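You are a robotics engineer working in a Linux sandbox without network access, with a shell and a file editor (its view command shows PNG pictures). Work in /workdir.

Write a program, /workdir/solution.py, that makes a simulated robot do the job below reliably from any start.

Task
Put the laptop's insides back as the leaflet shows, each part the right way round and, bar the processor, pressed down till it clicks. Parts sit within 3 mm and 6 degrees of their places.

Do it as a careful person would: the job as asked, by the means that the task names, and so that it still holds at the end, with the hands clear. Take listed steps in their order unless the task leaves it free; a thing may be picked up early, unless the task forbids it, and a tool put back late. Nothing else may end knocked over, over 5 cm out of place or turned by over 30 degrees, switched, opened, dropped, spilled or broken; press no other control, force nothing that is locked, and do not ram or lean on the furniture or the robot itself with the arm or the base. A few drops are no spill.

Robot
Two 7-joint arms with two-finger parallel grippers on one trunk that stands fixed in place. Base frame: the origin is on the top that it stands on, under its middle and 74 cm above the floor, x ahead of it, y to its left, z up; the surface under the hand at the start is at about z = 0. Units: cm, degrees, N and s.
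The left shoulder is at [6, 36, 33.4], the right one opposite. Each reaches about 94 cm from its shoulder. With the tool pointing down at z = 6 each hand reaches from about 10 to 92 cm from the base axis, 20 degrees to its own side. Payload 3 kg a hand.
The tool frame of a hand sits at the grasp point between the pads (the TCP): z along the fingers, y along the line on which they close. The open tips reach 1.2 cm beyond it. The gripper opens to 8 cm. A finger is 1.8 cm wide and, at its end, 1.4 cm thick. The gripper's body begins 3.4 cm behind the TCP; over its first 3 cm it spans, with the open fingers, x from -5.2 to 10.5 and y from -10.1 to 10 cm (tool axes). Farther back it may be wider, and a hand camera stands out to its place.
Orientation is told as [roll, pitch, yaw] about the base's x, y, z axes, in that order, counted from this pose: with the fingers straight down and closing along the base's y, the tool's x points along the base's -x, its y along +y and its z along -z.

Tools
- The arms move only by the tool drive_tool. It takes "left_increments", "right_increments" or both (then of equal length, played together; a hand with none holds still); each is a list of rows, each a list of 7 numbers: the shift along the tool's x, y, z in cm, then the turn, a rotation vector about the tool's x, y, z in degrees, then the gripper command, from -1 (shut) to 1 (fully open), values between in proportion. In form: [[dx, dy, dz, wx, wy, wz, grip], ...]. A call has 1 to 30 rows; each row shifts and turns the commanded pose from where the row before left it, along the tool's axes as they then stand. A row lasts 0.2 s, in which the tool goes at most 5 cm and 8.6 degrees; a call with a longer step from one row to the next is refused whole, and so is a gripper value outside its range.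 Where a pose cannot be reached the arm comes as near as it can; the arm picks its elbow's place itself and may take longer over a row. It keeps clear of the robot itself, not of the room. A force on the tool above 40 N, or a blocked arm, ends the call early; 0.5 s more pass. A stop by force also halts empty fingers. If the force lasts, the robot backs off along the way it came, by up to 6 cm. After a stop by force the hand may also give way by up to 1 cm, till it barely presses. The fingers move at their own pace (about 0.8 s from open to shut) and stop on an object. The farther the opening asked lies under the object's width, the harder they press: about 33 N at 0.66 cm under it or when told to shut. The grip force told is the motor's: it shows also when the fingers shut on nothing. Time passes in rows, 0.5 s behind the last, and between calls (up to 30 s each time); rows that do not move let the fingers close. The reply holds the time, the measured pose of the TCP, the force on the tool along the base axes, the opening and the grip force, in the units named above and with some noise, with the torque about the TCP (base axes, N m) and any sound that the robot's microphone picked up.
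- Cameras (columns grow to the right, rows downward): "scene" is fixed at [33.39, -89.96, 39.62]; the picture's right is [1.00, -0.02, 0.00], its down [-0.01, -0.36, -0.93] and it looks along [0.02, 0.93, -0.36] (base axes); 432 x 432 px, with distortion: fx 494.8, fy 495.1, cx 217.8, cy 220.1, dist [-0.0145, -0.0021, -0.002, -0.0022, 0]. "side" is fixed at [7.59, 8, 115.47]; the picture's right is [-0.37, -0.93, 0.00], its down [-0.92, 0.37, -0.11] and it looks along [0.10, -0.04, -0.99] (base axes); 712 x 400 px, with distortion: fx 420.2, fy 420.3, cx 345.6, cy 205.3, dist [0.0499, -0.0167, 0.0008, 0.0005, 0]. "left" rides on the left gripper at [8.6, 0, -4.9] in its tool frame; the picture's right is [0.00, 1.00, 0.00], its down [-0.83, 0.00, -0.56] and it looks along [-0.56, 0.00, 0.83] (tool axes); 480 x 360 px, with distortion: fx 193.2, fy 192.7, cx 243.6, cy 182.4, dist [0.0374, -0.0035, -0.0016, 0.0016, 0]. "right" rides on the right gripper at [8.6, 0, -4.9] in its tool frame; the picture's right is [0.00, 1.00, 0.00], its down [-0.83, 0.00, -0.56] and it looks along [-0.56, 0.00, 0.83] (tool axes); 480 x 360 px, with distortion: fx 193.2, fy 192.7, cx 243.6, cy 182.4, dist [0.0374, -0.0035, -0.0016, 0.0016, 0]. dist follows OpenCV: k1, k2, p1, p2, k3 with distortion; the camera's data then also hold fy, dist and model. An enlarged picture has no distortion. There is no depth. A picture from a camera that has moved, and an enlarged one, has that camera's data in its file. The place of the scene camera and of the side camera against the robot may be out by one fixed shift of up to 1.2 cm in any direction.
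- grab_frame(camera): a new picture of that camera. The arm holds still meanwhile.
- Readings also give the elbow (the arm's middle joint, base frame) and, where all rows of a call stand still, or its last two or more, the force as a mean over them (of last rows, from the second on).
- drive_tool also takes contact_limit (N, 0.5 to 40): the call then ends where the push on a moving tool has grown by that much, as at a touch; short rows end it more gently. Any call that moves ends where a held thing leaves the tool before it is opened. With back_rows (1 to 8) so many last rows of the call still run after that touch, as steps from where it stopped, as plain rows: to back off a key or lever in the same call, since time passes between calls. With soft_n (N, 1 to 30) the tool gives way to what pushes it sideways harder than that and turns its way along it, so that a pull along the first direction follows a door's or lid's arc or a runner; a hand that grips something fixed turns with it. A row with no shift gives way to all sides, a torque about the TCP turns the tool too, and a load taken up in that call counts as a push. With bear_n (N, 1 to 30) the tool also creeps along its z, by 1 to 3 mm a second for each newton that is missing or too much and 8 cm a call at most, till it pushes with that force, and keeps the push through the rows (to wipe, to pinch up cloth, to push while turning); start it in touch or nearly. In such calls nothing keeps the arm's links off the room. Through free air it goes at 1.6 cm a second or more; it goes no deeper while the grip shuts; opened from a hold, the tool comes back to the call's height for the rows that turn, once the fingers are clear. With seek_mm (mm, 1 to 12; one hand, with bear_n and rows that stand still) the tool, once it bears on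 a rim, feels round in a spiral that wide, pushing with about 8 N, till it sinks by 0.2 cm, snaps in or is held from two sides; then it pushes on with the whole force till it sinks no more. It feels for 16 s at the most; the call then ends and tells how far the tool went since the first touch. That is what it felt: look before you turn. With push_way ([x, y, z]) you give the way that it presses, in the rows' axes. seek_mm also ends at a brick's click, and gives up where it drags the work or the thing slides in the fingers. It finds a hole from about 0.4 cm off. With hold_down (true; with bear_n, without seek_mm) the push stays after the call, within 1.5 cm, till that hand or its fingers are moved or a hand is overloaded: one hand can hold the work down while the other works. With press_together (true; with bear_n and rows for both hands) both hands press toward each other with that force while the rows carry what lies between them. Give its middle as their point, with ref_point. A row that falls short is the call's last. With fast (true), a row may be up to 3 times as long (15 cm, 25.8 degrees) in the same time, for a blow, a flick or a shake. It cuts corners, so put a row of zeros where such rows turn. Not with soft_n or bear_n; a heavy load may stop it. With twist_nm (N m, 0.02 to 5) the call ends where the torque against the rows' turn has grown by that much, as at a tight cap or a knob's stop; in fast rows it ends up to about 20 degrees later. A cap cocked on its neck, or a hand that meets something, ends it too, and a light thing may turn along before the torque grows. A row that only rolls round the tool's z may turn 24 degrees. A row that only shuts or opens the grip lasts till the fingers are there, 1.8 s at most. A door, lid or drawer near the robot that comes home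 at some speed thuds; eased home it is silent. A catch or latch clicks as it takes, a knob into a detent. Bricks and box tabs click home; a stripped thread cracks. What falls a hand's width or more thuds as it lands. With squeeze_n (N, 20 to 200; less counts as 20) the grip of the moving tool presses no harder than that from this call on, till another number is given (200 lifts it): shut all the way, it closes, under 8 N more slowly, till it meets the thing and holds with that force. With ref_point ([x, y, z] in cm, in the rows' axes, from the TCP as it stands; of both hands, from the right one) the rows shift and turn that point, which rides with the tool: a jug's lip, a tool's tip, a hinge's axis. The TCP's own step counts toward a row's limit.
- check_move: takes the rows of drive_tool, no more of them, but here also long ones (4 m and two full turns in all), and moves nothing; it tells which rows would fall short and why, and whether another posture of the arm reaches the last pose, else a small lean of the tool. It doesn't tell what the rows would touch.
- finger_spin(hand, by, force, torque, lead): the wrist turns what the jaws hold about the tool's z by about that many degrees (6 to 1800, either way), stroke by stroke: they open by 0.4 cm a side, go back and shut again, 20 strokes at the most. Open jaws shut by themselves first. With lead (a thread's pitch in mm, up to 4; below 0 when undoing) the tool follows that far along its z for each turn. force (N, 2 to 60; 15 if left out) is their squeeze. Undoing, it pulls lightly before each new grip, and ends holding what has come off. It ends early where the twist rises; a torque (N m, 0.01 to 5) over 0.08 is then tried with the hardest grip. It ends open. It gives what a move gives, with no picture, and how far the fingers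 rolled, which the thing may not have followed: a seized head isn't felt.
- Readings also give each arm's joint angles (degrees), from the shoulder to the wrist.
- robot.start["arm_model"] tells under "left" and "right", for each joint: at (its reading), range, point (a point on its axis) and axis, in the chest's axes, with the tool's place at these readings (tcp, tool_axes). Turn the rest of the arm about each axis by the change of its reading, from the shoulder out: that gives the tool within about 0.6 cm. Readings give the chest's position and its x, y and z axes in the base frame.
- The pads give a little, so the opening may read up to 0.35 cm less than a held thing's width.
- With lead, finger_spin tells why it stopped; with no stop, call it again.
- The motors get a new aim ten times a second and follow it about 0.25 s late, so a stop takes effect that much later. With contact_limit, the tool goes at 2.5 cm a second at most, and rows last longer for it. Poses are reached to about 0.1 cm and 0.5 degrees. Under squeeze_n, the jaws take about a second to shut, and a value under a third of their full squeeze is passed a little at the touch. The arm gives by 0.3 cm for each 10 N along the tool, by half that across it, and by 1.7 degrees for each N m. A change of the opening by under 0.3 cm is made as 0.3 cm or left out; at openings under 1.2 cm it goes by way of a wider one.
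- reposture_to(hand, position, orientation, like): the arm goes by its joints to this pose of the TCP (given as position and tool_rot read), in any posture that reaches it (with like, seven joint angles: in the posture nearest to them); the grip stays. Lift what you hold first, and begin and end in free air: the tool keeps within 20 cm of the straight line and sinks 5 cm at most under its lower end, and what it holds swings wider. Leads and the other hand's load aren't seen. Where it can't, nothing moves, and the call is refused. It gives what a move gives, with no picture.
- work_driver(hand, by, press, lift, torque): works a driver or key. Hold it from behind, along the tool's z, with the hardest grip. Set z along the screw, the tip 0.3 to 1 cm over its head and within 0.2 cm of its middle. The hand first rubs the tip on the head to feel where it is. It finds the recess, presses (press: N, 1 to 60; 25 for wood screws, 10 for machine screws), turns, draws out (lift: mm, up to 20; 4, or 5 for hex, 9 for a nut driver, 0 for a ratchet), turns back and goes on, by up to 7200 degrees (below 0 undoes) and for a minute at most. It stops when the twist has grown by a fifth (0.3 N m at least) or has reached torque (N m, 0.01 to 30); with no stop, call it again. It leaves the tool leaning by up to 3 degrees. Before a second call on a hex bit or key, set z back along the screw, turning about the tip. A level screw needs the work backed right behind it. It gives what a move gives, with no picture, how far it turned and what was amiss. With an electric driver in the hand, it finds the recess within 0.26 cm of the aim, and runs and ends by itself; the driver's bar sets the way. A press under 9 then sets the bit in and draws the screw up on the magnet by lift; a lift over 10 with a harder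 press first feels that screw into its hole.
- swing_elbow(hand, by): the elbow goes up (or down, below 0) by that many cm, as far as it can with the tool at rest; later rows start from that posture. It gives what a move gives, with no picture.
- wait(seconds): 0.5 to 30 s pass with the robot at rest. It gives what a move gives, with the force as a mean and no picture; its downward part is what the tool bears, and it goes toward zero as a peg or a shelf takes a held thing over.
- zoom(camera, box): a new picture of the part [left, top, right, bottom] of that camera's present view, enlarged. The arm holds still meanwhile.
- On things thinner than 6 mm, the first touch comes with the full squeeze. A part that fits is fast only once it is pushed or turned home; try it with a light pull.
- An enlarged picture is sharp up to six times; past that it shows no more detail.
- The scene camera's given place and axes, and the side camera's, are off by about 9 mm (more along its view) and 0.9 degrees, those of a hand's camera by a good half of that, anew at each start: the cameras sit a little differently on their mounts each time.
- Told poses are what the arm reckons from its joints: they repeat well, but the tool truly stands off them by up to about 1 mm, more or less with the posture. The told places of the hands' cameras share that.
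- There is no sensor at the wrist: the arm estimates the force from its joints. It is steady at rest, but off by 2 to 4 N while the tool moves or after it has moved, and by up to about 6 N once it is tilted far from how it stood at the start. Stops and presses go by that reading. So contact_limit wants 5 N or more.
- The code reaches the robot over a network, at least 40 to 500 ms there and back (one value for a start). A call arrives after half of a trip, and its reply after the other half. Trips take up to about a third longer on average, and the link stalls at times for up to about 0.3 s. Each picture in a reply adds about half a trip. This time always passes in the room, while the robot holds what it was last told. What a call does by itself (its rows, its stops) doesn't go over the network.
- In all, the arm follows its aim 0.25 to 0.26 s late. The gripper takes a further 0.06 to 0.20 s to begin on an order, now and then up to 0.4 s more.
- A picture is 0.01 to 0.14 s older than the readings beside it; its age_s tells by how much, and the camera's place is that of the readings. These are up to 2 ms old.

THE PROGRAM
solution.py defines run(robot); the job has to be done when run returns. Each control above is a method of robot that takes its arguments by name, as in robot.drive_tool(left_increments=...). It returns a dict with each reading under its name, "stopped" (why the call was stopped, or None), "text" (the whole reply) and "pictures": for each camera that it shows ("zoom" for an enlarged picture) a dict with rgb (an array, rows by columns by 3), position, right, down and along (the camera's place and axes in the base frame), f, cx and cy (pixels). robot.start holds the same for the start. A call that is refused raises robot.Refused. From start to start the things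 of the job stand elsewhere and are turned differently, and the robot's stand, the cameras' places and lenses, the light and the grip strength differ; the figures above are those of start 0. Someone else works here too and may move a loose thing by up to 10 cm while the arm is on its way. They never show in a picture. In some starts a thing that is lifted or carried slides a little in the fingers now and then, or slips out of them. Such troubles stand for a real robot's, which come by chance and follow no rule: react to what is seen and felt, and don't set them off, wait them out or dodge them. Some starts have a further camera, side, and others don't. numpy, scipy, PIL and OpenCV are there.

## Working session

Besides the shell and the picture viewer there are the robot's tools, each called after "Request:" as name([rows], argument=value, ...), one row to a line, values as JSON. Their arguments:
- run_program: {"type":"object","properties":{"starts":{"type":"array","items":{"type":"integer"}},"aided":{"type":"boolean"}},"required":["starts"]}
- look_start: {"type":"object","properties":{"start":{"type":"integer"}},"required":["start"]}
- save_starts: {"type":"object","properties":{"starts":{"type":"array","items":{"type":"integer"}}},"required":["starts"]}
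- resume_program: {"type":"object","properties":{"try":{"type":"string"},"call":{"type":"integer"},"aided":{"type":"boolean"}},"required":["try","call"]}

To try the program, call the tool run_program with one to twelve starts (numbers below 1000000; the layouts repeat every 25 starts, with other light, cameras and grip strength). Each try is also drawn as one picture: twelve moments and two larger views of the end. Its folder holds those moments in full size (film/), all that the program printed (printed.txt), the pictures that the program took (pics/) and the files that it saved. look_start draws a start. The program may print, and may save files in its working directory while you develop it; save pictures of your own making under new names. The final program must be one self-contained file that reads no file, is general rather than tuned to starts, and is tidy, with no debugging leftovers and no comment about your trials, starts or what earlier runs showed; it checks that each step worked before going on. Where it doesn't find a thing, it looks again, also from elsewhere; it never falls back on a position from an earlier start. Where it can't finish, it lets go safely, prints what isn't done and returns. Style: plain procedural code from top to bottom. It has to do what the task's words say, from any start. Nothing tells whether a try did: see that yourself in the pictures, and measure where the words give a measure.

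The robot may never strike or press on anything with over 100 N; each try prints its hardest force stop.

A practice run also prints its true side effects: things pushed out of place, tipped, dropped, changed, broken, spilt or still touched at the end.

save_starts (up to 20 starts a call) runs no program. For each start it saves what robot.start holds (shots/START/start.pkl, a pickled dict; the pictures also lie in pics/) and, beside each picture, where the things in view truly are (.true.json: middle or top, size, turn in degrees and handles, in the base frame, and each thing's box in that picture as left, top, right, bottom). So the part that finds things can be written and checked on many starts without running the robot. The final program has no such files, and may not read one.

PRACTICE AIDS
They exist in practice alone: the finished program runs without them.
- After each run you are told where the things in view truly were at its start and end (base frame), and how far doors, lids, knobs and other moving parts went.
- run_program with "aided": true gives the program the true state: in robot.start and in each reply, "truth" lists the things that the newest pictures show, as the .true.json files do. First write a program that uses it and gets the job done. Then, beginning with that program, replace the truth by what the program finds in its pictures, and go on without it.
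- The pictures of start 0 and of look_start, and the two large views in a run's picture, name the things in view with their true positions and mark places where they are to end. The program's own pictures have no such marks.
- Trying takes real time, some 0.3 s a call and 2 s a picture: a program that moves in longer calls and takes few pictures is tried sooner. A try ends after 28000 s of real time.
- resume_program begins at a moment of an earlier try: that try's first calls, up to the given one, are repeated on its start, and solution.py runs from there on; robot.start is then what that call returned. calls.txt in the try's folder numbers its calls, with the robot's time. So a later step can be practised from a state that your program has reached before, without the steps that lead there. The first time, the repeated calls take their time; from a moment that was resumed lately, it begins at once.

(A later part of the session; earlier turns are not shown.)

```bash
cd /workdir && cat src/a_geom.py src/b_models.py
```

```text
"""Puts a laptop's insides back into its case, in the order of the leaflet.

Lengths are in cm. A pose is a 4 x 4 matrix. In the frame of the case and of each
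seated part, x points to the right, y away from the robot and z up.
"""
from types import SimpleNamespace as Record

import cv2
import numpy as np
from scipy.ndimage import maximum_filter1d
from scipy.spatial import ConvexHull
from scipy.spatial.transform import Rotation

RANDOM = np.random.default_rng(0)
UP = np.array([0.0, 0.0, 1.0])


# ---------------------------------------------------------------- geometry

def unit(v):
    return v / np.maximum(np.linalg.norm(v, axis=-1, keepdims=True), 1e-9)


def dot(a, b):
    return np.sum(a * b, axis=-1)


def shift(x=0.0, y=0.0, z=0.0):
    pose = np.eye(4)
    pose[:3, 3] = x, y, z
    return pose


def turn(x=0.0, y=0.0, z=0.0):
    """The pose turned by this rotation vector, in degrees."""
    pose = np.eye(4)
    pose[:3, :3] = Rotation.from_rotvec([x, y, z], degrees=True).as_matrix()
    return pose


def inverse(pose):
    return np.linalg.inv(pose)


def apply(pose, points):
    return np.asarray(points, float) @ pose[:3, :3].T + pose[:3, 3]


def rotation_of(pose):
    return Rotation.from_matrix(pose[:3, :3]).as_rotvec(degrees=True)


def nudged(pose, step):
    """The pose shifted by step[:3] and turned about its own origin by step[3:], in base axes."""
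    result = turn(*step[3:]) @ pose
    result[:3, 3] = pose[:3, 3] + step[:3]
    return result


def difference(pose, start):
    """The step that nudges start to pose."""
    return np.r_[pose[:3, 3] - start[:3, 3], rotation_of(pose @ inverse(start))]


def gap(pose, other):
    """Distance and angle between two poses."""
    step = difference(pose, other)
    return np.linalg.norm(step[:3]), np.linalg.norm(step[3:])


def tilt_of(pose):
    return np.degrees(np.arccos(np.clip(pose[2, 2], -1, 1)))


# ---------------------------------------------------------------- shapes

def box(x0, x1, y0, y1, z0, z1, colour):
    """A solid is its corners and its colour. One without colour only hides and blocks."""
    return np.array([(x, y, z) for x in (x0, x1) for y in (y0, y1) for z in (z0, z1)], float), colour


def slab(x, y, width, depth, z0, z1, colour):
    return box(x - width / 2, x + width / 2, y - depth / 2, y + depth / 2, z0, z1, colour)


def rod(start, end, radius, colour):
    start, end = np.array(start, float), np.array(end, float)
    along = unit(end - start)
    across = unit(np.cross(along, [0.0, 1.0, 0.0] if abs(along[2]) > 0.9 else UP))
    angles = np.arange(16)[:, None] * np.pi / 8
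    ring = radius * (np.cos(angles) * across + np.sin(angles) * np.cross(along, across))
    return np.r_[start + ring, end + ring], colour


def disc(x, y, radius, z0, z1, colour):
    return rod((x, y, z0), (x, y, z1), radius, colour)


def prism(outline, z0, z1, colour):
    return np.array([(x, y, z) for x, y in outline for z in (z0, z1)], float), colour


def joined(*solids):
    return np.concatenate([corners for corners, _ in solids]), None


def shape(solids):
    """Faces and edges of a set of convex solids."""
    planes, owner, ends, sides = [], [], [], []
    for index, (corners, _) in enumerate(solids):
        hull = ConvexHull(corners)
        _, first, face = np.unique(np.round(hull.equations, 5), axis=0, return_index=True, return_inverse=True)
        face = face.ravel() + len(planes)
        planes += list(hull.equations[first])
        owner += [index] * len(first)
        for a, triangle in enumerate(hull.simplices):
            for k, b in enumerate(hull.neighbors[a]):
                if face[a] < face[b]:
                    ends.append(corners[np.delete(triangle, k)])
                    sides.append((face[a], face[b]))
    owner = np.array(owner)
    corners = np.concatenate([corners for corners, _ in solids])
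    colours = np.array([colour or (np.nan,) * 3 for _, colour in solids], float)
    return Record(solids=solids, planes=np.array(planes), owner=owner, ends=np.array(ends), sides=np.array(sides),
                  first=np.searchsorted(owner, np.arange(len(solids))), colours=colours[owner],
                  corners=corners, low=corners.min(0), high=corners.max(0))


def cast(body, origins, rays):
    """How far each ray goes till it meets the body, and which face it meets (-1 for none)."""
    rays = np.broadcast_to(rays, np.broadcast_shapes(np.shape(origins), np.shape(rays)))
    normals = body.planes[:, :3].T.astype(np.float32)
    slope = rays.astype(np.float32) @ normals
    slope[np.abs(slope) < 1e-7] = 1e-7
    crossing = -(np.float32(origins) @ normals + np.float32(body.planes[:, 3])) / slope
    entering = np.where(slope < 0, crossing, -np.inf)
    near = np.maximum.reduceat(entering, body.first, axis=1)
    far = np.minimum.reduceat(np.where(slope > 0, crossing, np.inf), body.first, axis=1)
    near[(near > far) | (far < 0)] = np.inf
    face = np.where(body.owner == near.argmin(1)[:, None], entering, -np.inf).argmax(1)
    depth = near.min(1)
    return depth, np.where(np.isfinite(depth), face, -1)
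# ---------------------------------------------------------------- the laptop

BLACK, PAD, GREY, WHITE, STEEL = (50, 50, 48), (70, 70, 68), (125, 128, 127), (215, 213, 195), (175, 175, 170)
GREEN, TEAL, NAVY, BLUE, RED = (45, 115, 65), (25, 100, 125), (35, 80, 150), (20, 115, 180), (175, 55, 45)
FINS, HOLE, CHROME = (120, 65, 30), (95, 95, 85), (215, 215, 210)
GOLD, YELLOW, ORANGE, COPPER, CREAM = (215, 175, 60), (195, 160, 30), (215, 150, 45), (195, 115, 55), (200, 190, 155)


def rounded(width, depth, radius):
    return [(sx * (width / 2 - radius * (1 - np.cos(a))), sy * (depth / 2 - radius * (1 - np.sin(a))))
            for sx in (-1, 1) for sy in (-1, 1) for a in np.radians([0, 30, 60, 90])]


def seat(x, y, width, depth, floor, top, guide_top, colour):
    """A raised pad with a pair of guides at each corner."""
    solids = [slab(x, y, width - 0.06, depth - 0.06, floor, top, colour)]
    along_x, along_y = min(0.6, width / 4), min(0.6, depth / 4)
    for sx in (-1, 1):
        for sy in (-1, 1):
            solids += [slab(x + sx * (width - along_x) / 2, y + sy * (depth / 2 + 0.16), along_x, 0.18, floor, guide_top, None),
                       slab(x + sx * (width / 2 + 0.16), y + sy * (depth - along_y) / 2, 0.18, along_y, floor, guide_top, None)]
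    return solids


PROCESSOR = [slab(0, 0, 3.5, 3.5, 0.08, 0.3, GREEN), slab(0, 0, 1.25, 1.58, 0.3, 0.39, STEEL),
             prism([(-1.72, -1.72), (-0.55, -1.72), (-1.72, -0.55)], 0.3, 0.31, GOLD), slab(0, 0, 3.2, 3.2, 0, 0.08, None)]
FAN = [prism(rounded(5.6, 5.6, 0.4), 0, 1.1, BLACK), box(-2.5, 2.5, 2.04, 2.75, 1.1, 1.11, ORANGE),
       disc(0, -0.3, 1.0, 1.1, 1.11, WHITE)]
DRIVE = [slab(0, 0, 7.8, 5.4, 0, 0.8, STEEL), box(-3.2, 2, -2, 2, 0.8, 0.82, WHITE),
         box(3.3, 3.91, -1.8, 1.8, 0.8, 0.82, BLACK)]
BATTERY = [slab(0, 0, 15, 5.4, 0, 0.9, BLACK), box(-5.83, -3.2, 1.72, 2.7, 0.9, 0.93, WHITE)]
SPEAKER = [slab(0, 0, 1.72, 4.74, 0, 1.1, BLACK), slab(0, 0, 1.2, 2.6, 1.1, 1.12, STEEL),
           disc(0, 1.9, 0.32, 1.1, 1.15, BLUE), disc(0, -1.9, 0.32, 1.1, 1.15, BLUE)]
HINGE = [slab(0, 0, 3.2, 1.4, 0, 0.45, CHROME), rod((-1.2, 0, 0.8), (1.2, 0, 0.8), 0.45, CHROME)]
JACK = [slab(0, 0, 1.6, 1.4, 0, 1.2, YELLOW), box(0.3, 0.81, -0.71, 0.71, 1.1, 1.23, BLACK)]
PORTS = [slab(0, 0, 2.8, 4.0, 0.15, 0.32, RED), box(0, 1.4, 0.25, 1.65, 0.32, 1.0, STEEL),
         box(0, 1.4, -1.65, -0.25, 0.32, 1.0, STEEL), box(-1.15, -0.65, -0.8, 0.8, 0.32, 0.55, WHITE),
         slab(0, 0, 2.4, 3.6, 0, 0.15, None)]
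MEMORY = [slab(0, 0, 6.8, 3.0, 0, 0.3, GREEN), box(-3.18, 3.18, -1.46, -1.1, 0.3, 0.31, GOLD),
          *[slab(x, 0.3, 1.22, 1.7, 0.3, 0.4, BLACK) for x in (-2.4, -0.8, 0.8, 2.4)]]
RADIO = [slab(0, 0, 3.0, 2.7, 0, 0.32, NAVY), box(-1.28, 1.28, -1.32, -0.97, 0.32, 0.33, GOLD),
         box(-1.1, 1.1, -0.5, 0.87, 0.32, 0.42, STEEL)]
COIN = [disc(0, 0, 1.0, 0, 0.32, CHROME), disc(0, 0, 0.7, 0.32, 0.33, WHITE)]
SINK = [slab(0, 0, 6.2, 3.0, 0, 0.22, STEEL), slab(0, 0, 2.55, 2.55, 0.22, 1.12, COPPER),
        rod((-1.3, 0.9, 0.65), (-3.95, 0.9, 0.65), 0.3, COPPER), rod((-3.85, 0.9, 0.65), (-6.05, -0.22, 0.65), 0.3, COPPER),
        rod((-5.95, -0.22, 0.65), (-11.0, -0.22, 0.65), 0.3, COPPER), box(-11.17, -6.58, -0.94, 0.5, -1.25, 0.4, FINS),
        disc(-2.5, 0, 0.26, 0.22, 0.23, HOLE), disc(2.5, 0, 0.26, 0.22, 0.23, HOLE)]
BOARD = [slab(0, 0, 17, 10.5, 0, 0.13, TEAL), slab(-0.44, 1.23, 1.38, 2.97, 0.13, 1.31, STEEL),
         *[disc(-4.84 + x, 1.63, 0.17, 0.13, 1.75, GOLD) for x in (-2.5, 2.5)],
         *seat(-4.84, 1.63, 3.5, 3.5, 0.13, 0.52, 0.8, CREAM), *seat(4.57, 2.93, 6.8, 3.0, 0.13, 0.52, 0.8, PAD),
         *seat(4.57, -2.67, 6.8, 3.0, 0.13, 0.52, 0.8, PAD), *seat(-6.03, -3.48, 3.0, 2.7, 0.13, 0.52, 0.8, PAD),
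         *seat(-1.26, -3.57, 2.0, 2.0, 0.13, 0.52, 0.8, PAD)]
CASE = [slab(0, 0, 34.4, 23.9, 0, 0.92, BLUE), prism(rounded(32, 22, 1.0), 0.92, 1.2, GREY),
        *[slab(0, side * 10.89, 30, 0.22, 1.2, 1.7, GREY) for side in (-1, 1)],
        *[slab(side * 15.89, 0, 0.22, 20, 1.2, 1.7, GREY) for side in (-1, 1)],
        *[disc(x, y, 0.3, 0.92, 1.02, STEEL) for x in (-16.6, 16.6) for y in (-11.38, 11.38)],
        *[slab(x, -2.7, 1.4, 1.8, 0.92, 1.9, STEEL) for x in (-16.37, 16.37)],
        *[disc(x, y, radius, 1.2, top, GOLD) for x, y in ((-6.41, 9.33), (9.35, 4.83), (1.77, 0.14))
          for radius, top in ((0.42, 1.5), (0.18, 2.1))],
        *[slab(1.45 + x, 4.75 + y, 0.8, 0.8, 1.2, 1.5, GREY) for x, y in ((-7.5, -4.5), (7.5, -4.5), (0, 0), (7.5, 4.5))],
        *seat(-12.6, 9.37, 3.2, 1.4, 1.2, 1.28, 1.68, PAD), *seat(13.15, 9.37, 3.2, 1.4, 1.2, 1.28, 1.68, PAD),
        *seat(-12.2, 2.0, 5.6, 5.6, 1.2, 1.28, 1.68, PAD), *seat(14.55, 5.58, 1.6, 1.4, 1.2, 1.28, 1.68, PAD),
        *seat(13.95, 0.78, 2.8, 4.0, 1.2, 1.28, 1.68, PAD), *seat(-14.28, -6.78, 1.8, 4.8, 1.2, 1.28, 1.68, PAD),
        *seat(14.28, -6.78, 1.8, 4.8, 1.2, 1.28, 1.68, PAD), *seat(-8.12, -6.28, 7.8, 5.4, 1.2, 1.28, 1.68, PAD),
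        *seat(4.47, -6.28, 15, 5.4, 1.2, 1.28, 1.68, PAD)]
PINK = (200, 145, 150)
MATS = [slab(-30.8, 0.5, 24, 29.5, 0, 0.2, PINK), slab(30.8, 0.5, 24, 29.5, 0, 0.2, PINK),
        slab(-23.5, -1.3, 4.4, 2.3, 0.2, 1.6, PINK),
        *[slab(x, y, width, depth, 0.2, 0.8, PINK) for x, y, width, depth in (
            (-29.5, 9.4, 14.4, 8.5), (-38.6, -1.35, 1.1, 1.1), (-33.65, -10.55, 6.4, 4.8), (-23.5, -10.55, 5, 5),
            (28, 10.95, 14.4, 4.75), (21.5, 2.5, 1.15, 4.2), (26.75, 2.5, 1.15, 4.2), (33, 2.5, 1.1, 2.65),
            (38, 2.5, 1.1, 2.65), (22.2, -5.1, 2.9, 2.9), (28.95, -5.1, 2.45, 2.15), (35.5, -5.1, 2.25, 3.4),
            (41, -5.1, 1.35, 1.35), (23.9, -11.85, 6.2, 2.4), (34.1, -11.85, 6.2, 2.4))]]
SURROUNDINGS = [joined(box(-21.2, 21.2, 17.9, 38, 0, 0.4, None), box(-21.2, 21.2, 33, 38, 25, 26, None)),  # leaflet
                joined(box(52.5, 85, 18, 38, 0, 0.4, None), box(52.5, 85, 33, 38, 25, 26, None)),  # the other kit
                box(48.6, 85, -14.3, -6.5, 0, 2.4, None), box(53.3, 85, 9.3, 16, 0, 2.4, None), box(59, 85, -7, 10, 0, 4, None),
                box(-100, 100, 36, 60, 0, 150, None)]  # wall
ROBOT_BODY = [*[disc(6, y, 7.6, 0, 45, None) for y in (-36, 36)], *[box(-10, 7.5, y - 9.6, y + 9.6, 0, 2, None) for y in (-36, 36)],
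              *[box(-10, 5, y - 8, y + 8, 0, 14, None) for y in (-36, 36)], box(-10, 7, -6.5, 6.5, 0, 12, None), disc(0, 0, 5, 0, 120, None)]
```

```bash
cd /workdir && cat src/c_fit.py src/d_arm.py
```

```text
# ---------------------------------------------------------------- fitting shapes to pictures

MOUNT = {"left": np.eye(4), "right": np.eye(4)}  # how each hand camera sits, against its told place
WHITE_BALANCE = {"left": np.ones(3), "right": np.ones(3)}


def view_of(picture, hand):
    told = np.eye(4)
    axes = np.array([picture["right"], picture["down"], picture["along"]], float).T
    told[:3, :3] = Rotation.from_matrix(axes).as_matrix()
    told[:3, 3] = picture["position"]
    return Record(rgb=np.float32(picture["rgb"]), told=told, hand=hand, f=picture["f"],
                  centre=np.array([picture["cx"], picture["cy"]]), blurred={}, flattened={}, hiding=[])


def camera_of(view):
    return view.told @ MOUNT[view.hand]


def project(view, points):
    local = apply(inverse(camera_of(view)), points)
    return view.centre + view.f * local[..., :2] / np.maximum(local[..., 2:], 0.1)


def in_picture(view, pixels, margin=2):
    return np.all((pixels > margin) & (pixels < np.array(view.rgb.shape[1::-1]) - 1 - margin), axis=-1)


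def colours_at(view, pixels, blur):
    blur = round(max(blur, 0.7) * 2) / 2
    if blur not in view.blurred:
        view.blurred[blur] = cv2.GaussianBlur(view.rgb, (0, 0), blur)
    found = cv2.remap(view.blurred[blur], np.float32(pixels), None, cv2.INTER_LINEAR, borderMode=cv2.BORDER_REPLICATE)
    return found * np.float32(WHITE_BALANCE[view.hand])


def is_shiny(colour):
    return np.all(colour == STEEL, axis=-1) | np.all(colour == CHROME, axis=-1)


def likeness(seen, colour):
    """0 to 1: whether a face of this colour can look so, allowing for shade and sheen."""
    light, own_light = seen.mean(-1, keepdims=True), colour.mean(-1, keepdims=True)
    hue, own_hue = (seen - light) / (light + 25), (colour - own_light) / (own_light + 25)
    depth = np.clip(dot(hue, own_hue) / (dot(own_hue, own_hue) + 1e-4), 0.4, 1.35)
    shiny = is_shiny(colour)
    hue_off = np.linalg.norm(hue - depth[..., None] * own_hue, axis=-1)
    hue_off = np.maximum(hue_off - np.where(shiny, 0.16, 0.05 + 0.1 * np.linalg.norm(own_hue, axis=-1)), 0) / 0.08
    light_off = np.abs(np.log((light + 20) / (own_light + 20))[..., 0] + 0.1)
    light_off = np.maximum(light_off - np.where(shiny, 0.7, 0.4), 0) / 0.2
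    return np.nan_to_num(np.exp(-0.5 * (hue_off ** 2 + light_off ** 2)), nan=1.0)


def unhidden(view, points):
    """Which points the camera sees past the things that are known to stand in its way."""
    eye = camera_of(view)[:3, 3]
    free = in_picture(view, project(view, points))
    for body, pose in view.hiding:
        if free.any():
            origin = apply(inverse(pose), eye)
            free[free] = cast(body, origin, apply(inverse(pose), points[free]) - origin)[0] > 0.995
    return free


def outline(body, eye, spacing, sidestep):
    """Points on the edges that show from the eye, with the colours on either side."""
    facing = body.planes[:, :3] @ eye + body.planes[:, 3] > 0
    a, b = body.sides.T
    sharp = dot(body.planes[a, :3], body.planes[b, :3]) < 0.65
    shown = np.where(sharp, facing[a] | facing[b], facing[a] != facing[b]) & np.isfinite(body.colours[a, 0])
    span = body.ends[:, 1] - body.ends[:, 0]
    length = np.linalg.norm(span, axis=1)
    count = np.where(shown, np.ceil(np.sqrt(length * np.minimum(length, 3.0)) / spacing), 0).astype(int)
    edge = np.repeat(np.arange(len(count)), count)
    share = (np.arange(len(edge)) - (np.cumsum(count) - count)[edge] + 0.5) / count[edge]
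    points = body.ends[edge, 0] + share[:, None] * span[edge]
    across = unit(np.cross(points - eye, span[edge]))
    faces = np.stack([cast(body, eye, points + side * sidestep * across - eye)[1] for side in (-1, 1)], 1)
    own = np.where(sharp[edge, None], (faces == a[edge, None]) | (faces == b[edge, None]),
                   (faces >= 0) & (body.owner[faces] == body.owner[a[edge], None]))
    colours = np.where(faces[..., None] >= 0, body.colours[faces], np.nan)
    normals = body.planes[faces, :3]
    contrast = np.linalg.norm(colours[:, 0] - colours[:, 1], axis=1) / 70
    contrast += 0.3 * np.linalg.norm(normals[:, 0] - normals[:, 1], axis=1)
    weight = np.clip(np.nan_to_num(contrast, nan=1.0), 0, 1) * np.minimum(length[edge] / spacing, 1)
    keep = own.any(1) & (weight > 0.05) & ~np.any((faces >= 0) & np.isnan(colours[..., 0]), axis=1)
    return Record(points=points[keep], across=across[keep], along=unit(span[edge])[keep], edge=edge[keep],
                  colours=colours[keep], weight=weight[keep])


STEPS = np.arange(-15, 16)


def edge_matches(body, pose, view, reach):
    """For points on the body's edges: the steps in colour that lie across them, within reach."""
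    camera = camera_of(view)
    eye = apply(inverse(pose), camera[:3, 3])
    pixel = np.linalg.norm(eye) / view.f
    spacing = np.linalg.norm(body.high - body.low) ** 0.5 * (0.06 + 0.12 * reach)
    edges = outline(body, eye, spacing, max(1.2 * pixel, reach / 12))
    points = apply(pose, edges.points)
    seen = unhidden(view, points)
    if seen.sum() < 3:
        return None
    points, colours, weight = points[seen], edges.colours[seen], edges.weight[seen]
    pixels = project(view, points)
    along = unit(project(view, points + 0.01 * edges.along[seen] @ pose[:3, :3].T) - pixels)
    normal = along[:, ::-1] * [1, -1]
    normal *= np.sign(dot(normal, project(view, points + 0.01 * edges.across[seen] @ pose[:3, :3].T) - pixels))[:, None]
    local = apply(inverse(camera), points)
    scale = view.f / local[:, 2]
    stride = max(reach / 12 / pixel, 0.7)
    line = pixels[:, None] + stride * STEPS[:, None] * normal[:, None]
    taps = [colours_at(view, line + k * 1.5 * max(stride, 1.2) * along[:, None], 0.6 * stride) for k in (-1, 0, 1)]
    profile = sum(taps) / 3
    level = np.log(profile + 25)
    rise = level[:, 2:] - level[:, :-2]
    size = np.linalg.norm(rise, axis=-1)
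    slant = np.linalg.norm(np.log(taps[2] + 25) - np.log(taps[0] + 25), axis=-1)[:, 3:-3] * stride / max(stride, 1.2)
    before, peak, after = size[:, 1:-3], size[:, 2:-2], size[:, 3:-1]
    offset = STEPS[3:-3] + 0.5 * np.clip((before - after) / np.minimum(before + after - 2 * peak, -1e-6), -1, 1)
    strength = (peak > before) * (peak >= after) * peak ** 2 / (peak ** 2 + 0.06 ** 2 + 2 * slant ** 2)
    strength *= 0.75 + 0.25 * peak / (peak + 0.2)
    strength *= 0.25 + 0.75 * likeness(profile[:, :-6], colours[:, :1]) * likeness(profile[:, 6:], colours[:, 1:])
    expected = np.log(colours[:, 1] + 25) - np.log(colours[:, 0] + 25)
    sure = (np.linalg.norm(expected, axis=1) > 0.45) & ~is_shiny(colours).any(1)
    strength[sure[:, None] & (dot(rise[:, 2:-2], expected[:, None]) < 0)] *= 0.15
    strength *= in_picture(view, line[:, 3:-3])
    pull = np.c_[normal, -dot(normal, local[:, :2]) / local[:, 2]]
    base_pull = pull @ camera[:3, :3].T
    return Record(offset=offset * (stride / scale)[:, None], strength=strength, weight=weight, stride=stride / scale,
                  by_pose=np.c_[base_pull, np.radians(np.cross(points - pose[:3, 3], base_pull))],
                  by_mount=-np.c_[pull, np.radians(np.cross(local, pull))],
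                  share=weight.sum() / edges.weight.sum(), edge=edges.edge[seen], pixels=pixels, normal=normal)


def all_matches(body, pose, views, reach):
    found = [match for match in (edge_matches(body, pose, view, reach) for view in views) if match]
    return found and Record(**{key: np.concatenate([np.atleast_1d(vars(match)[key]) for match in found])
                               for key in vars(found[0])})


def best_step(match, slopes, stiffness, centre):
    """Random search for the step that brings most edge points onto steps in the picture."""
    table = np.maximum(match.strength, 0.7 * maximum_filter1d(match.strength, 3, axis=1))
    table = np.maximum(table, 0.3 * maximum_filter1d(match.strength, 5, axis=1)) * match.weight[:, None]
    table = np.pad(table, ((0, 0), (1, 1))).astype(np.float32)
    rate = np.float32(slopes / match.stride[:, None])
    middle = table.shape[1] // 2
    spread = np.linalg.inv(stiffness + (rate.T * match.weight) @ rate / match.weight.sum() / 9)
    best = np.zeros(slopes.shape[1])
    for count in (900, 400, 300):
        steps = np.r_[[best], RANDOM.multivariate_normal(best, spread, count)]
        index = np.clip(np.float32(steps) @ rate.T + middle + 0.5, 0, 2 * middle).astype(int)
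        score = table[np.arange(len(table)), index].sum(1) / match.weight.sum()
        score -= 0.01 * dot((steps - centre) @ stiffness, steps - centre)
        top = steps[np.argsort(-score)[:25]]
        best, spread = top[0], 0.6 * np.cov(top.T) + 0.05 * spread
    return best


def polished_step(match, slopes, stiffness, centre, step):
    """Robust least squares on the nearest steps in the picture."""
    for width in (2.0, 1.5, 1.5, 1.2, 1.2):
        miss = (match.offset - (slopes @ step)[:, None]) / (width * match.stride[:, None])
        claim = match.strength * np.exp(-0.5 * miss ** 2)
        nearest = np.arange(len(claim)), claim.argmax(1)
        weight = match.weight * claim[nearest] / (4 * match.stride) ** 2
        step = np.linalg.solve((slopes.T * weight) @ slopes + stiffness,
                               slopes.T @ (weight * match.offset[nearest]) + stiffness @ centre)
    return step


def fit(body, start, views, doubt, reaches=(0.6, 0.3, 0.15)):
    """The pose near start that suits the views. Doubt is how far off start may be: 3 shifts, 3 turns."""
    stiffness = np.diag(1 / np.square(doubt)) if np.ndim(doubt) == 1 else np.linalg.inv(doubt)
    pose = start
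    for reach in reaches:
        match = all_matches(body, pose, views, reach)
        if not match:
            break
        centre = difference(start, pose)
        step = best_step(match, match.by_pose, stiffness, centre) if reach > 0.2 else np.zeros(6)
        pose = nudged(pose, polished_step(match, match.by_pose, stiffness, centre, step))
    return pose


def edge_score(body, pose, views, slack=0.04):
    """0 to 1: how much of the body's outline the views show where the pose puts it."""
    match = all_matches(body, pose, views, 4 * slack)
    if not match or match.share.sum() < 0.3:
        return 0.0
    claim = match.strength * np.exp(-0.5 * (match.offset / np.maximum(slack, match.stride)[:, None]) ** 2)
    return float(np.average(claim.max(1), weights=match.weight))


def face_colours(body, pose, views):
    """For spots on the faces that the views show: their own colours and those that are seen."""
    own, seen = [np.zeros((0, 3))], [np.zeros((0, 3))]
    for view in views:
        eye = apply(inverse(pose), camera_of(view)[:3, 3])
        rays = RANDOM.uniform(body.low, body.high, (600, 3)) - eye
        depth, faces = cast(body, eye, rays)
        coloured = (faces >= 0) & np.isfinite(body.colours[faces, 0])
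        points = apply(pose, eye + rays[coloured] * depth[coloured, None])
        shown = unhidden(view, points)
        if shown.any():
            own.append(body.colours[faces[coloured]][shown])
            seen.append(colours_at(view, project(view, points[shown])[None], 0.7)[0])
    return np.concatenate(own), np.concatenate(seen)


def colour_score(body, pose, views):
    """0 to 1: whether each of the body's colours shows where the pose puts it."""
    own, seen = face_colours(body, pose, views)
    alike = likeness(seen, own)
    groups = [alike[np.all(own == colour, axis=1)] for colour in np.unique(own, axis=0)]
    if len(own) < 100:
        return 0.0
    return float(np.exp(np.average([np.log(group.mean() + 0.01) for group in groups],
                                   weights=[min(len(group), 25) for group in groups])))


def evidence(body, pose, views):
    """0 to 1: how sure it is that the views show the body at the pose."""
    pixel = max(np.linalg.norm(camera_of(view)[:3, 3] - pose[:3, 3]) / view.f for view in views)
    return edge_score(body, pose, views, max(0.05, pixel)) * colour_score(body, pose, views)


def calibrate_mount(hand, body, pose, views, reaches):
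    """Fits the mount of a hand camera, together with the pose of a body seen from several sides."""
    stiffness = np.diag(1 / np.square([1, 1, 1, 2, 2, 2] * 2))
    for reach in reaches:
        match = all_matches(body, pose, views, reach)
        step = polished_step(match, np.c_[match.by_pose, match.by_mount], stiffness, np.zeros(12), np.zeros(12))
        pose = nudged(pose, step[:6])
        MOUNT[hand] = MOUNT[hand] @ shift(*step[6:9]) @ turn(*step[9:])
    return pose
# ---------------------------------------------------------------- the arms

HANDS = ("right", "left")
SIDE = {"right": -1, "left": 1}
JOINT_RANGE = np.array([[-164, 164], [-99, 99], [-164, 164], [6, 174], [-164, 164], [-33, 179], [-209, 119]])
TIP = 1.24  # from the grasp point to the fingertips
CAMERA = np.array([[0, -0.83, -0.56, 8.6], [1, 0, 0, 0], [0, -0.56, 0.83, -4.9], [0, 0, 0, 1]])
DOWN = turn(y=180)
ROBOT = Record(api=None, now=None, busy=None, opening={"left": 8.0, "right": 8.0}, held={"left": None, "right": None}, clicks=0)


class Trouble(Exception):
    """A step did not go as it should."""


def call(control, **arguments):
    reply = getattr(ROBOT.api, control)(**arguments)
    if "time_s" in reply and "left_position" in reply:
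        ROBOT.now = reply
    ROBOT.clicks += any(line.startswith("heard") and ("snap" in line or "click" in line) for line in reply["text"].splitlines())
    return reply


def tool_pose(hand):
    pose = shift(*ROBOT.now[hand + "_position"])
    pose[:3, :3] = Rotation.from_euler("xyz", ROBOT.now[hand + "_tool_rot"], degrees=True).as_matrix()
    return pose @ DOWN


def pointing(place, yaw, pitch=0.0):
    """Tool pose with the fingers down; pitch swings them toward the camera's side."""
    return shift(*place) @ turn(z=yaw) @ turn(y=pitch) @ DOWN


def shoulder(hand):
    return np.array([6.0, 36.0 * SIDE[hand], 33.4])


def bearing(hand, place):
    return np.degrees(np.arctan2(*(place - shoulder(hand))[1::-1]))


def signed_angle(a, b, axis):
    return np.degrees(np.arctan2(dot(np.cross(a, b), axis), dot(a, b)))


def off_body(points):
    """How far each point is from the arms' feet and from the trunk."""
    return np.min([np.hypot(points[:, 0] - x, points[:, 1] - y) - radius for x, y, radius in ((6, -36, 8), (6, 36, 8), (0, 0, 7))], axis=0)


def posture(hand, pose):
    """The easiest elbow-up posture that reaches the tool pose, or None."""
    base, mirror = shoulder(hand), -SIDE[hand]
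    x, y, z = pose[:3, :3].T
    roll = np.arange(-200, 111, 5.0)
    outward = np.outer(-np.cos(np.radians(roll)), x) + np.outer(np.sin(np.radians(mirror * roll)), y)
    wrist = pose[:3, 3] - 20.7 * z - 8.8 * outward
    wrist_axis = np.cross(outward, z)
    span = np.linalg.norm(base - wrist, axis=1)
    home = (base - wrist) / span[:, None]
    upper, fore = np.hypot(31.6, 8.25), np.hypot(38.4, 8.25)
    upper_crank, fore_crank = np.arctan2(8.25, 31.6), np.arctan2(8.25, 38.4)
    flat = home - dot(home, wrist_axis)[:, None] * wrist_axis
    with np.errstate(invalid="ignore", divide="ignore"):
        bend = np.pi + upper_crank + fore_crank - np.arccos((upper ** 2 + fore ** 2 - span ** 2) / (2 * upper * fore))
        opening = np.arccos((fore ** 2 + span ** 2 - upper ** 2) / (2 * fore * span)) + fore_crank
        cosine = (np.cos(opening) / np.linalg.norm(flat, axis=1))[:, None]
        back = unit(flat) * cosine + np.cross(wrist_axis, unit(flat)) * np.sqrt(1 - cosine ** 2)
        elbow_axis = unit(np.cross(home, back))
        elbow = wrist + 38.4 * back - 8.25 * np.cross(elbow_axis, back)
        rising = unit(elbow - base) * np.cos(upper_crank) - np.cross(elbow_axis, unit(elbow - base)) * np.sin(upper_crank)
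        facing = unit(np.cross(elbow_axis, UP) * [1, 1, 0])
        lean = np.sign(dot(rising, facing))[:, None]
        heading = unit(lean * rising * [1, 1, 0] + 0.02 * facing)
        joints = np.c_[mirror * np.degrees(np.arctan2(heading[:, 1], heading[:, 0])),
                       lean[:, 0] * np.degrees(np.arccos(rising[:, 2])),
                       mirror * signed_angle(np.cross(UP, heading), elbow_axis, rising), np.degrees(bend),
                       mirror * signed_angle(elbow_axis, wrist_axis, -back), signed_angle(-back, z, wrist_axis), roll]
    margin = np.minimum(joints - JOINT_RANGE[:, 0], JOINT_RANGE[:, 1] - joints)
    swing = np.degrees(np.abs(np.arcsin(elbow_axis[:, 2])))
    strain = swing / 25 + 2 * np.sum(np.maximum(0, 1 - margin / 22) ** 2, axis=1) + np.maximum(0, 75 - joints[:, 3]) / 20
    possible = (margin.min(1) > 3) & (joints[:, 3] > 45) & (swing < 35) & (wrist[:, 2] > 9) & (off_body(wrist) > 8)
    if not possible.any() or off_body(apply(pose, [(0, -10, -6), (0, 10, -6), (11, 0, -8)])).min() < 4.5:
        return None
    best = np.argmin(np.where(possible, strain, np.inf))
    return Record(joints=joints[best], elbow=elbow[best], wrist=wrist[best], strain=strain[best])


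def is_twisted(hand):
    """Whether the arm has wound itself into a posture that limits its reach."""
    joints = ROBOT.now[hand + "_joint angles"]
    return abs(joints[0]) > 125 or abs(joints[2]) > 80


def rows_along(hand, start, poses, pace=4.5, swing=8.0):
    rows = []
    for goal in poses:
        distance, angle = gap(goal, start)
        if distance < 0.01 and angle < 0.05 and (rows or goal is not poses[-1]):
            continue
        count = int(max(1, np.ceil(distance / pace), np.ceil(angle / swing)))
        step = difference(goal, start) / count
        for _ in range(count):
            rows.append([*map(float, np.r_[step[:3] @ start[:3, :3], step[3:] @ start[:3, :3]]), ROBOT.opening[hand] / 4 - 1])
            start = nudged(start, step)
    return rows


def drive(hand, *poses, pace=4.5, **options):
    """Moves the tool straight through the poses. Tells why it was stopped, if it was."""
    rows = rows_along(hand, tool_pose(hand), poses, pace)
    for first in range(0, len(rows), 30):
        stopped = call("drive_tool", **{hand + "_increments": rows[first:first + 30]}, **options)["stopped"]
        if stopped:
            return stopped
    return None


def in_reach(hand, poses):
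    """Asks the robot whether the tool can go straight through these poses from where it is."""
    picked = [poses[index] for index in np.unique(np.round(np.linspace(0, len(poses) - 1, 30)).astype(int))]
    rows = rows_along(hand, tool_pose(hand), picked, pace=400, swing=360)
    text = call("check_move", **{hand + "_increments": rows})["text"]
    return "every row is in reach" in text


def set_fingers(hand, opening, **options):
    ROBOT.opening[hand] = float(np.clip(opening, 0, 8))
    call("drive_tool", **{hand + "_increments": [[0, 0, 0, 0, 0, 0, ROBOT.opening[hand] / 4 - 1]]}, **options)
    return ROBOT.now[hand + "_grip_width"]


def look(hand, target, width):
    """An enlarged picture that takes in about that many cm round the target."""
    local = apply(inverse(tool_pose(hand) @ CAMERA), target)
    half = int(np.clip(97 * width / max(local[2], 1) * np.linalg.norm(local) / max(local[2], 1), 40, 236)) // 4 * 4
    extent = np.array([half, half * 3 // 4])
    middle = np.clip([242, 181] + 193 * local[:2] / max(local[2], 1), extent, [480, 360] - extent).astype(int)
    reply = call("zoom", camera=hand, box=[*map(int, middle - extent), *map(int, middle + extent)])
    return view_of(reply["pictures"]["zoom"], hand)
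```

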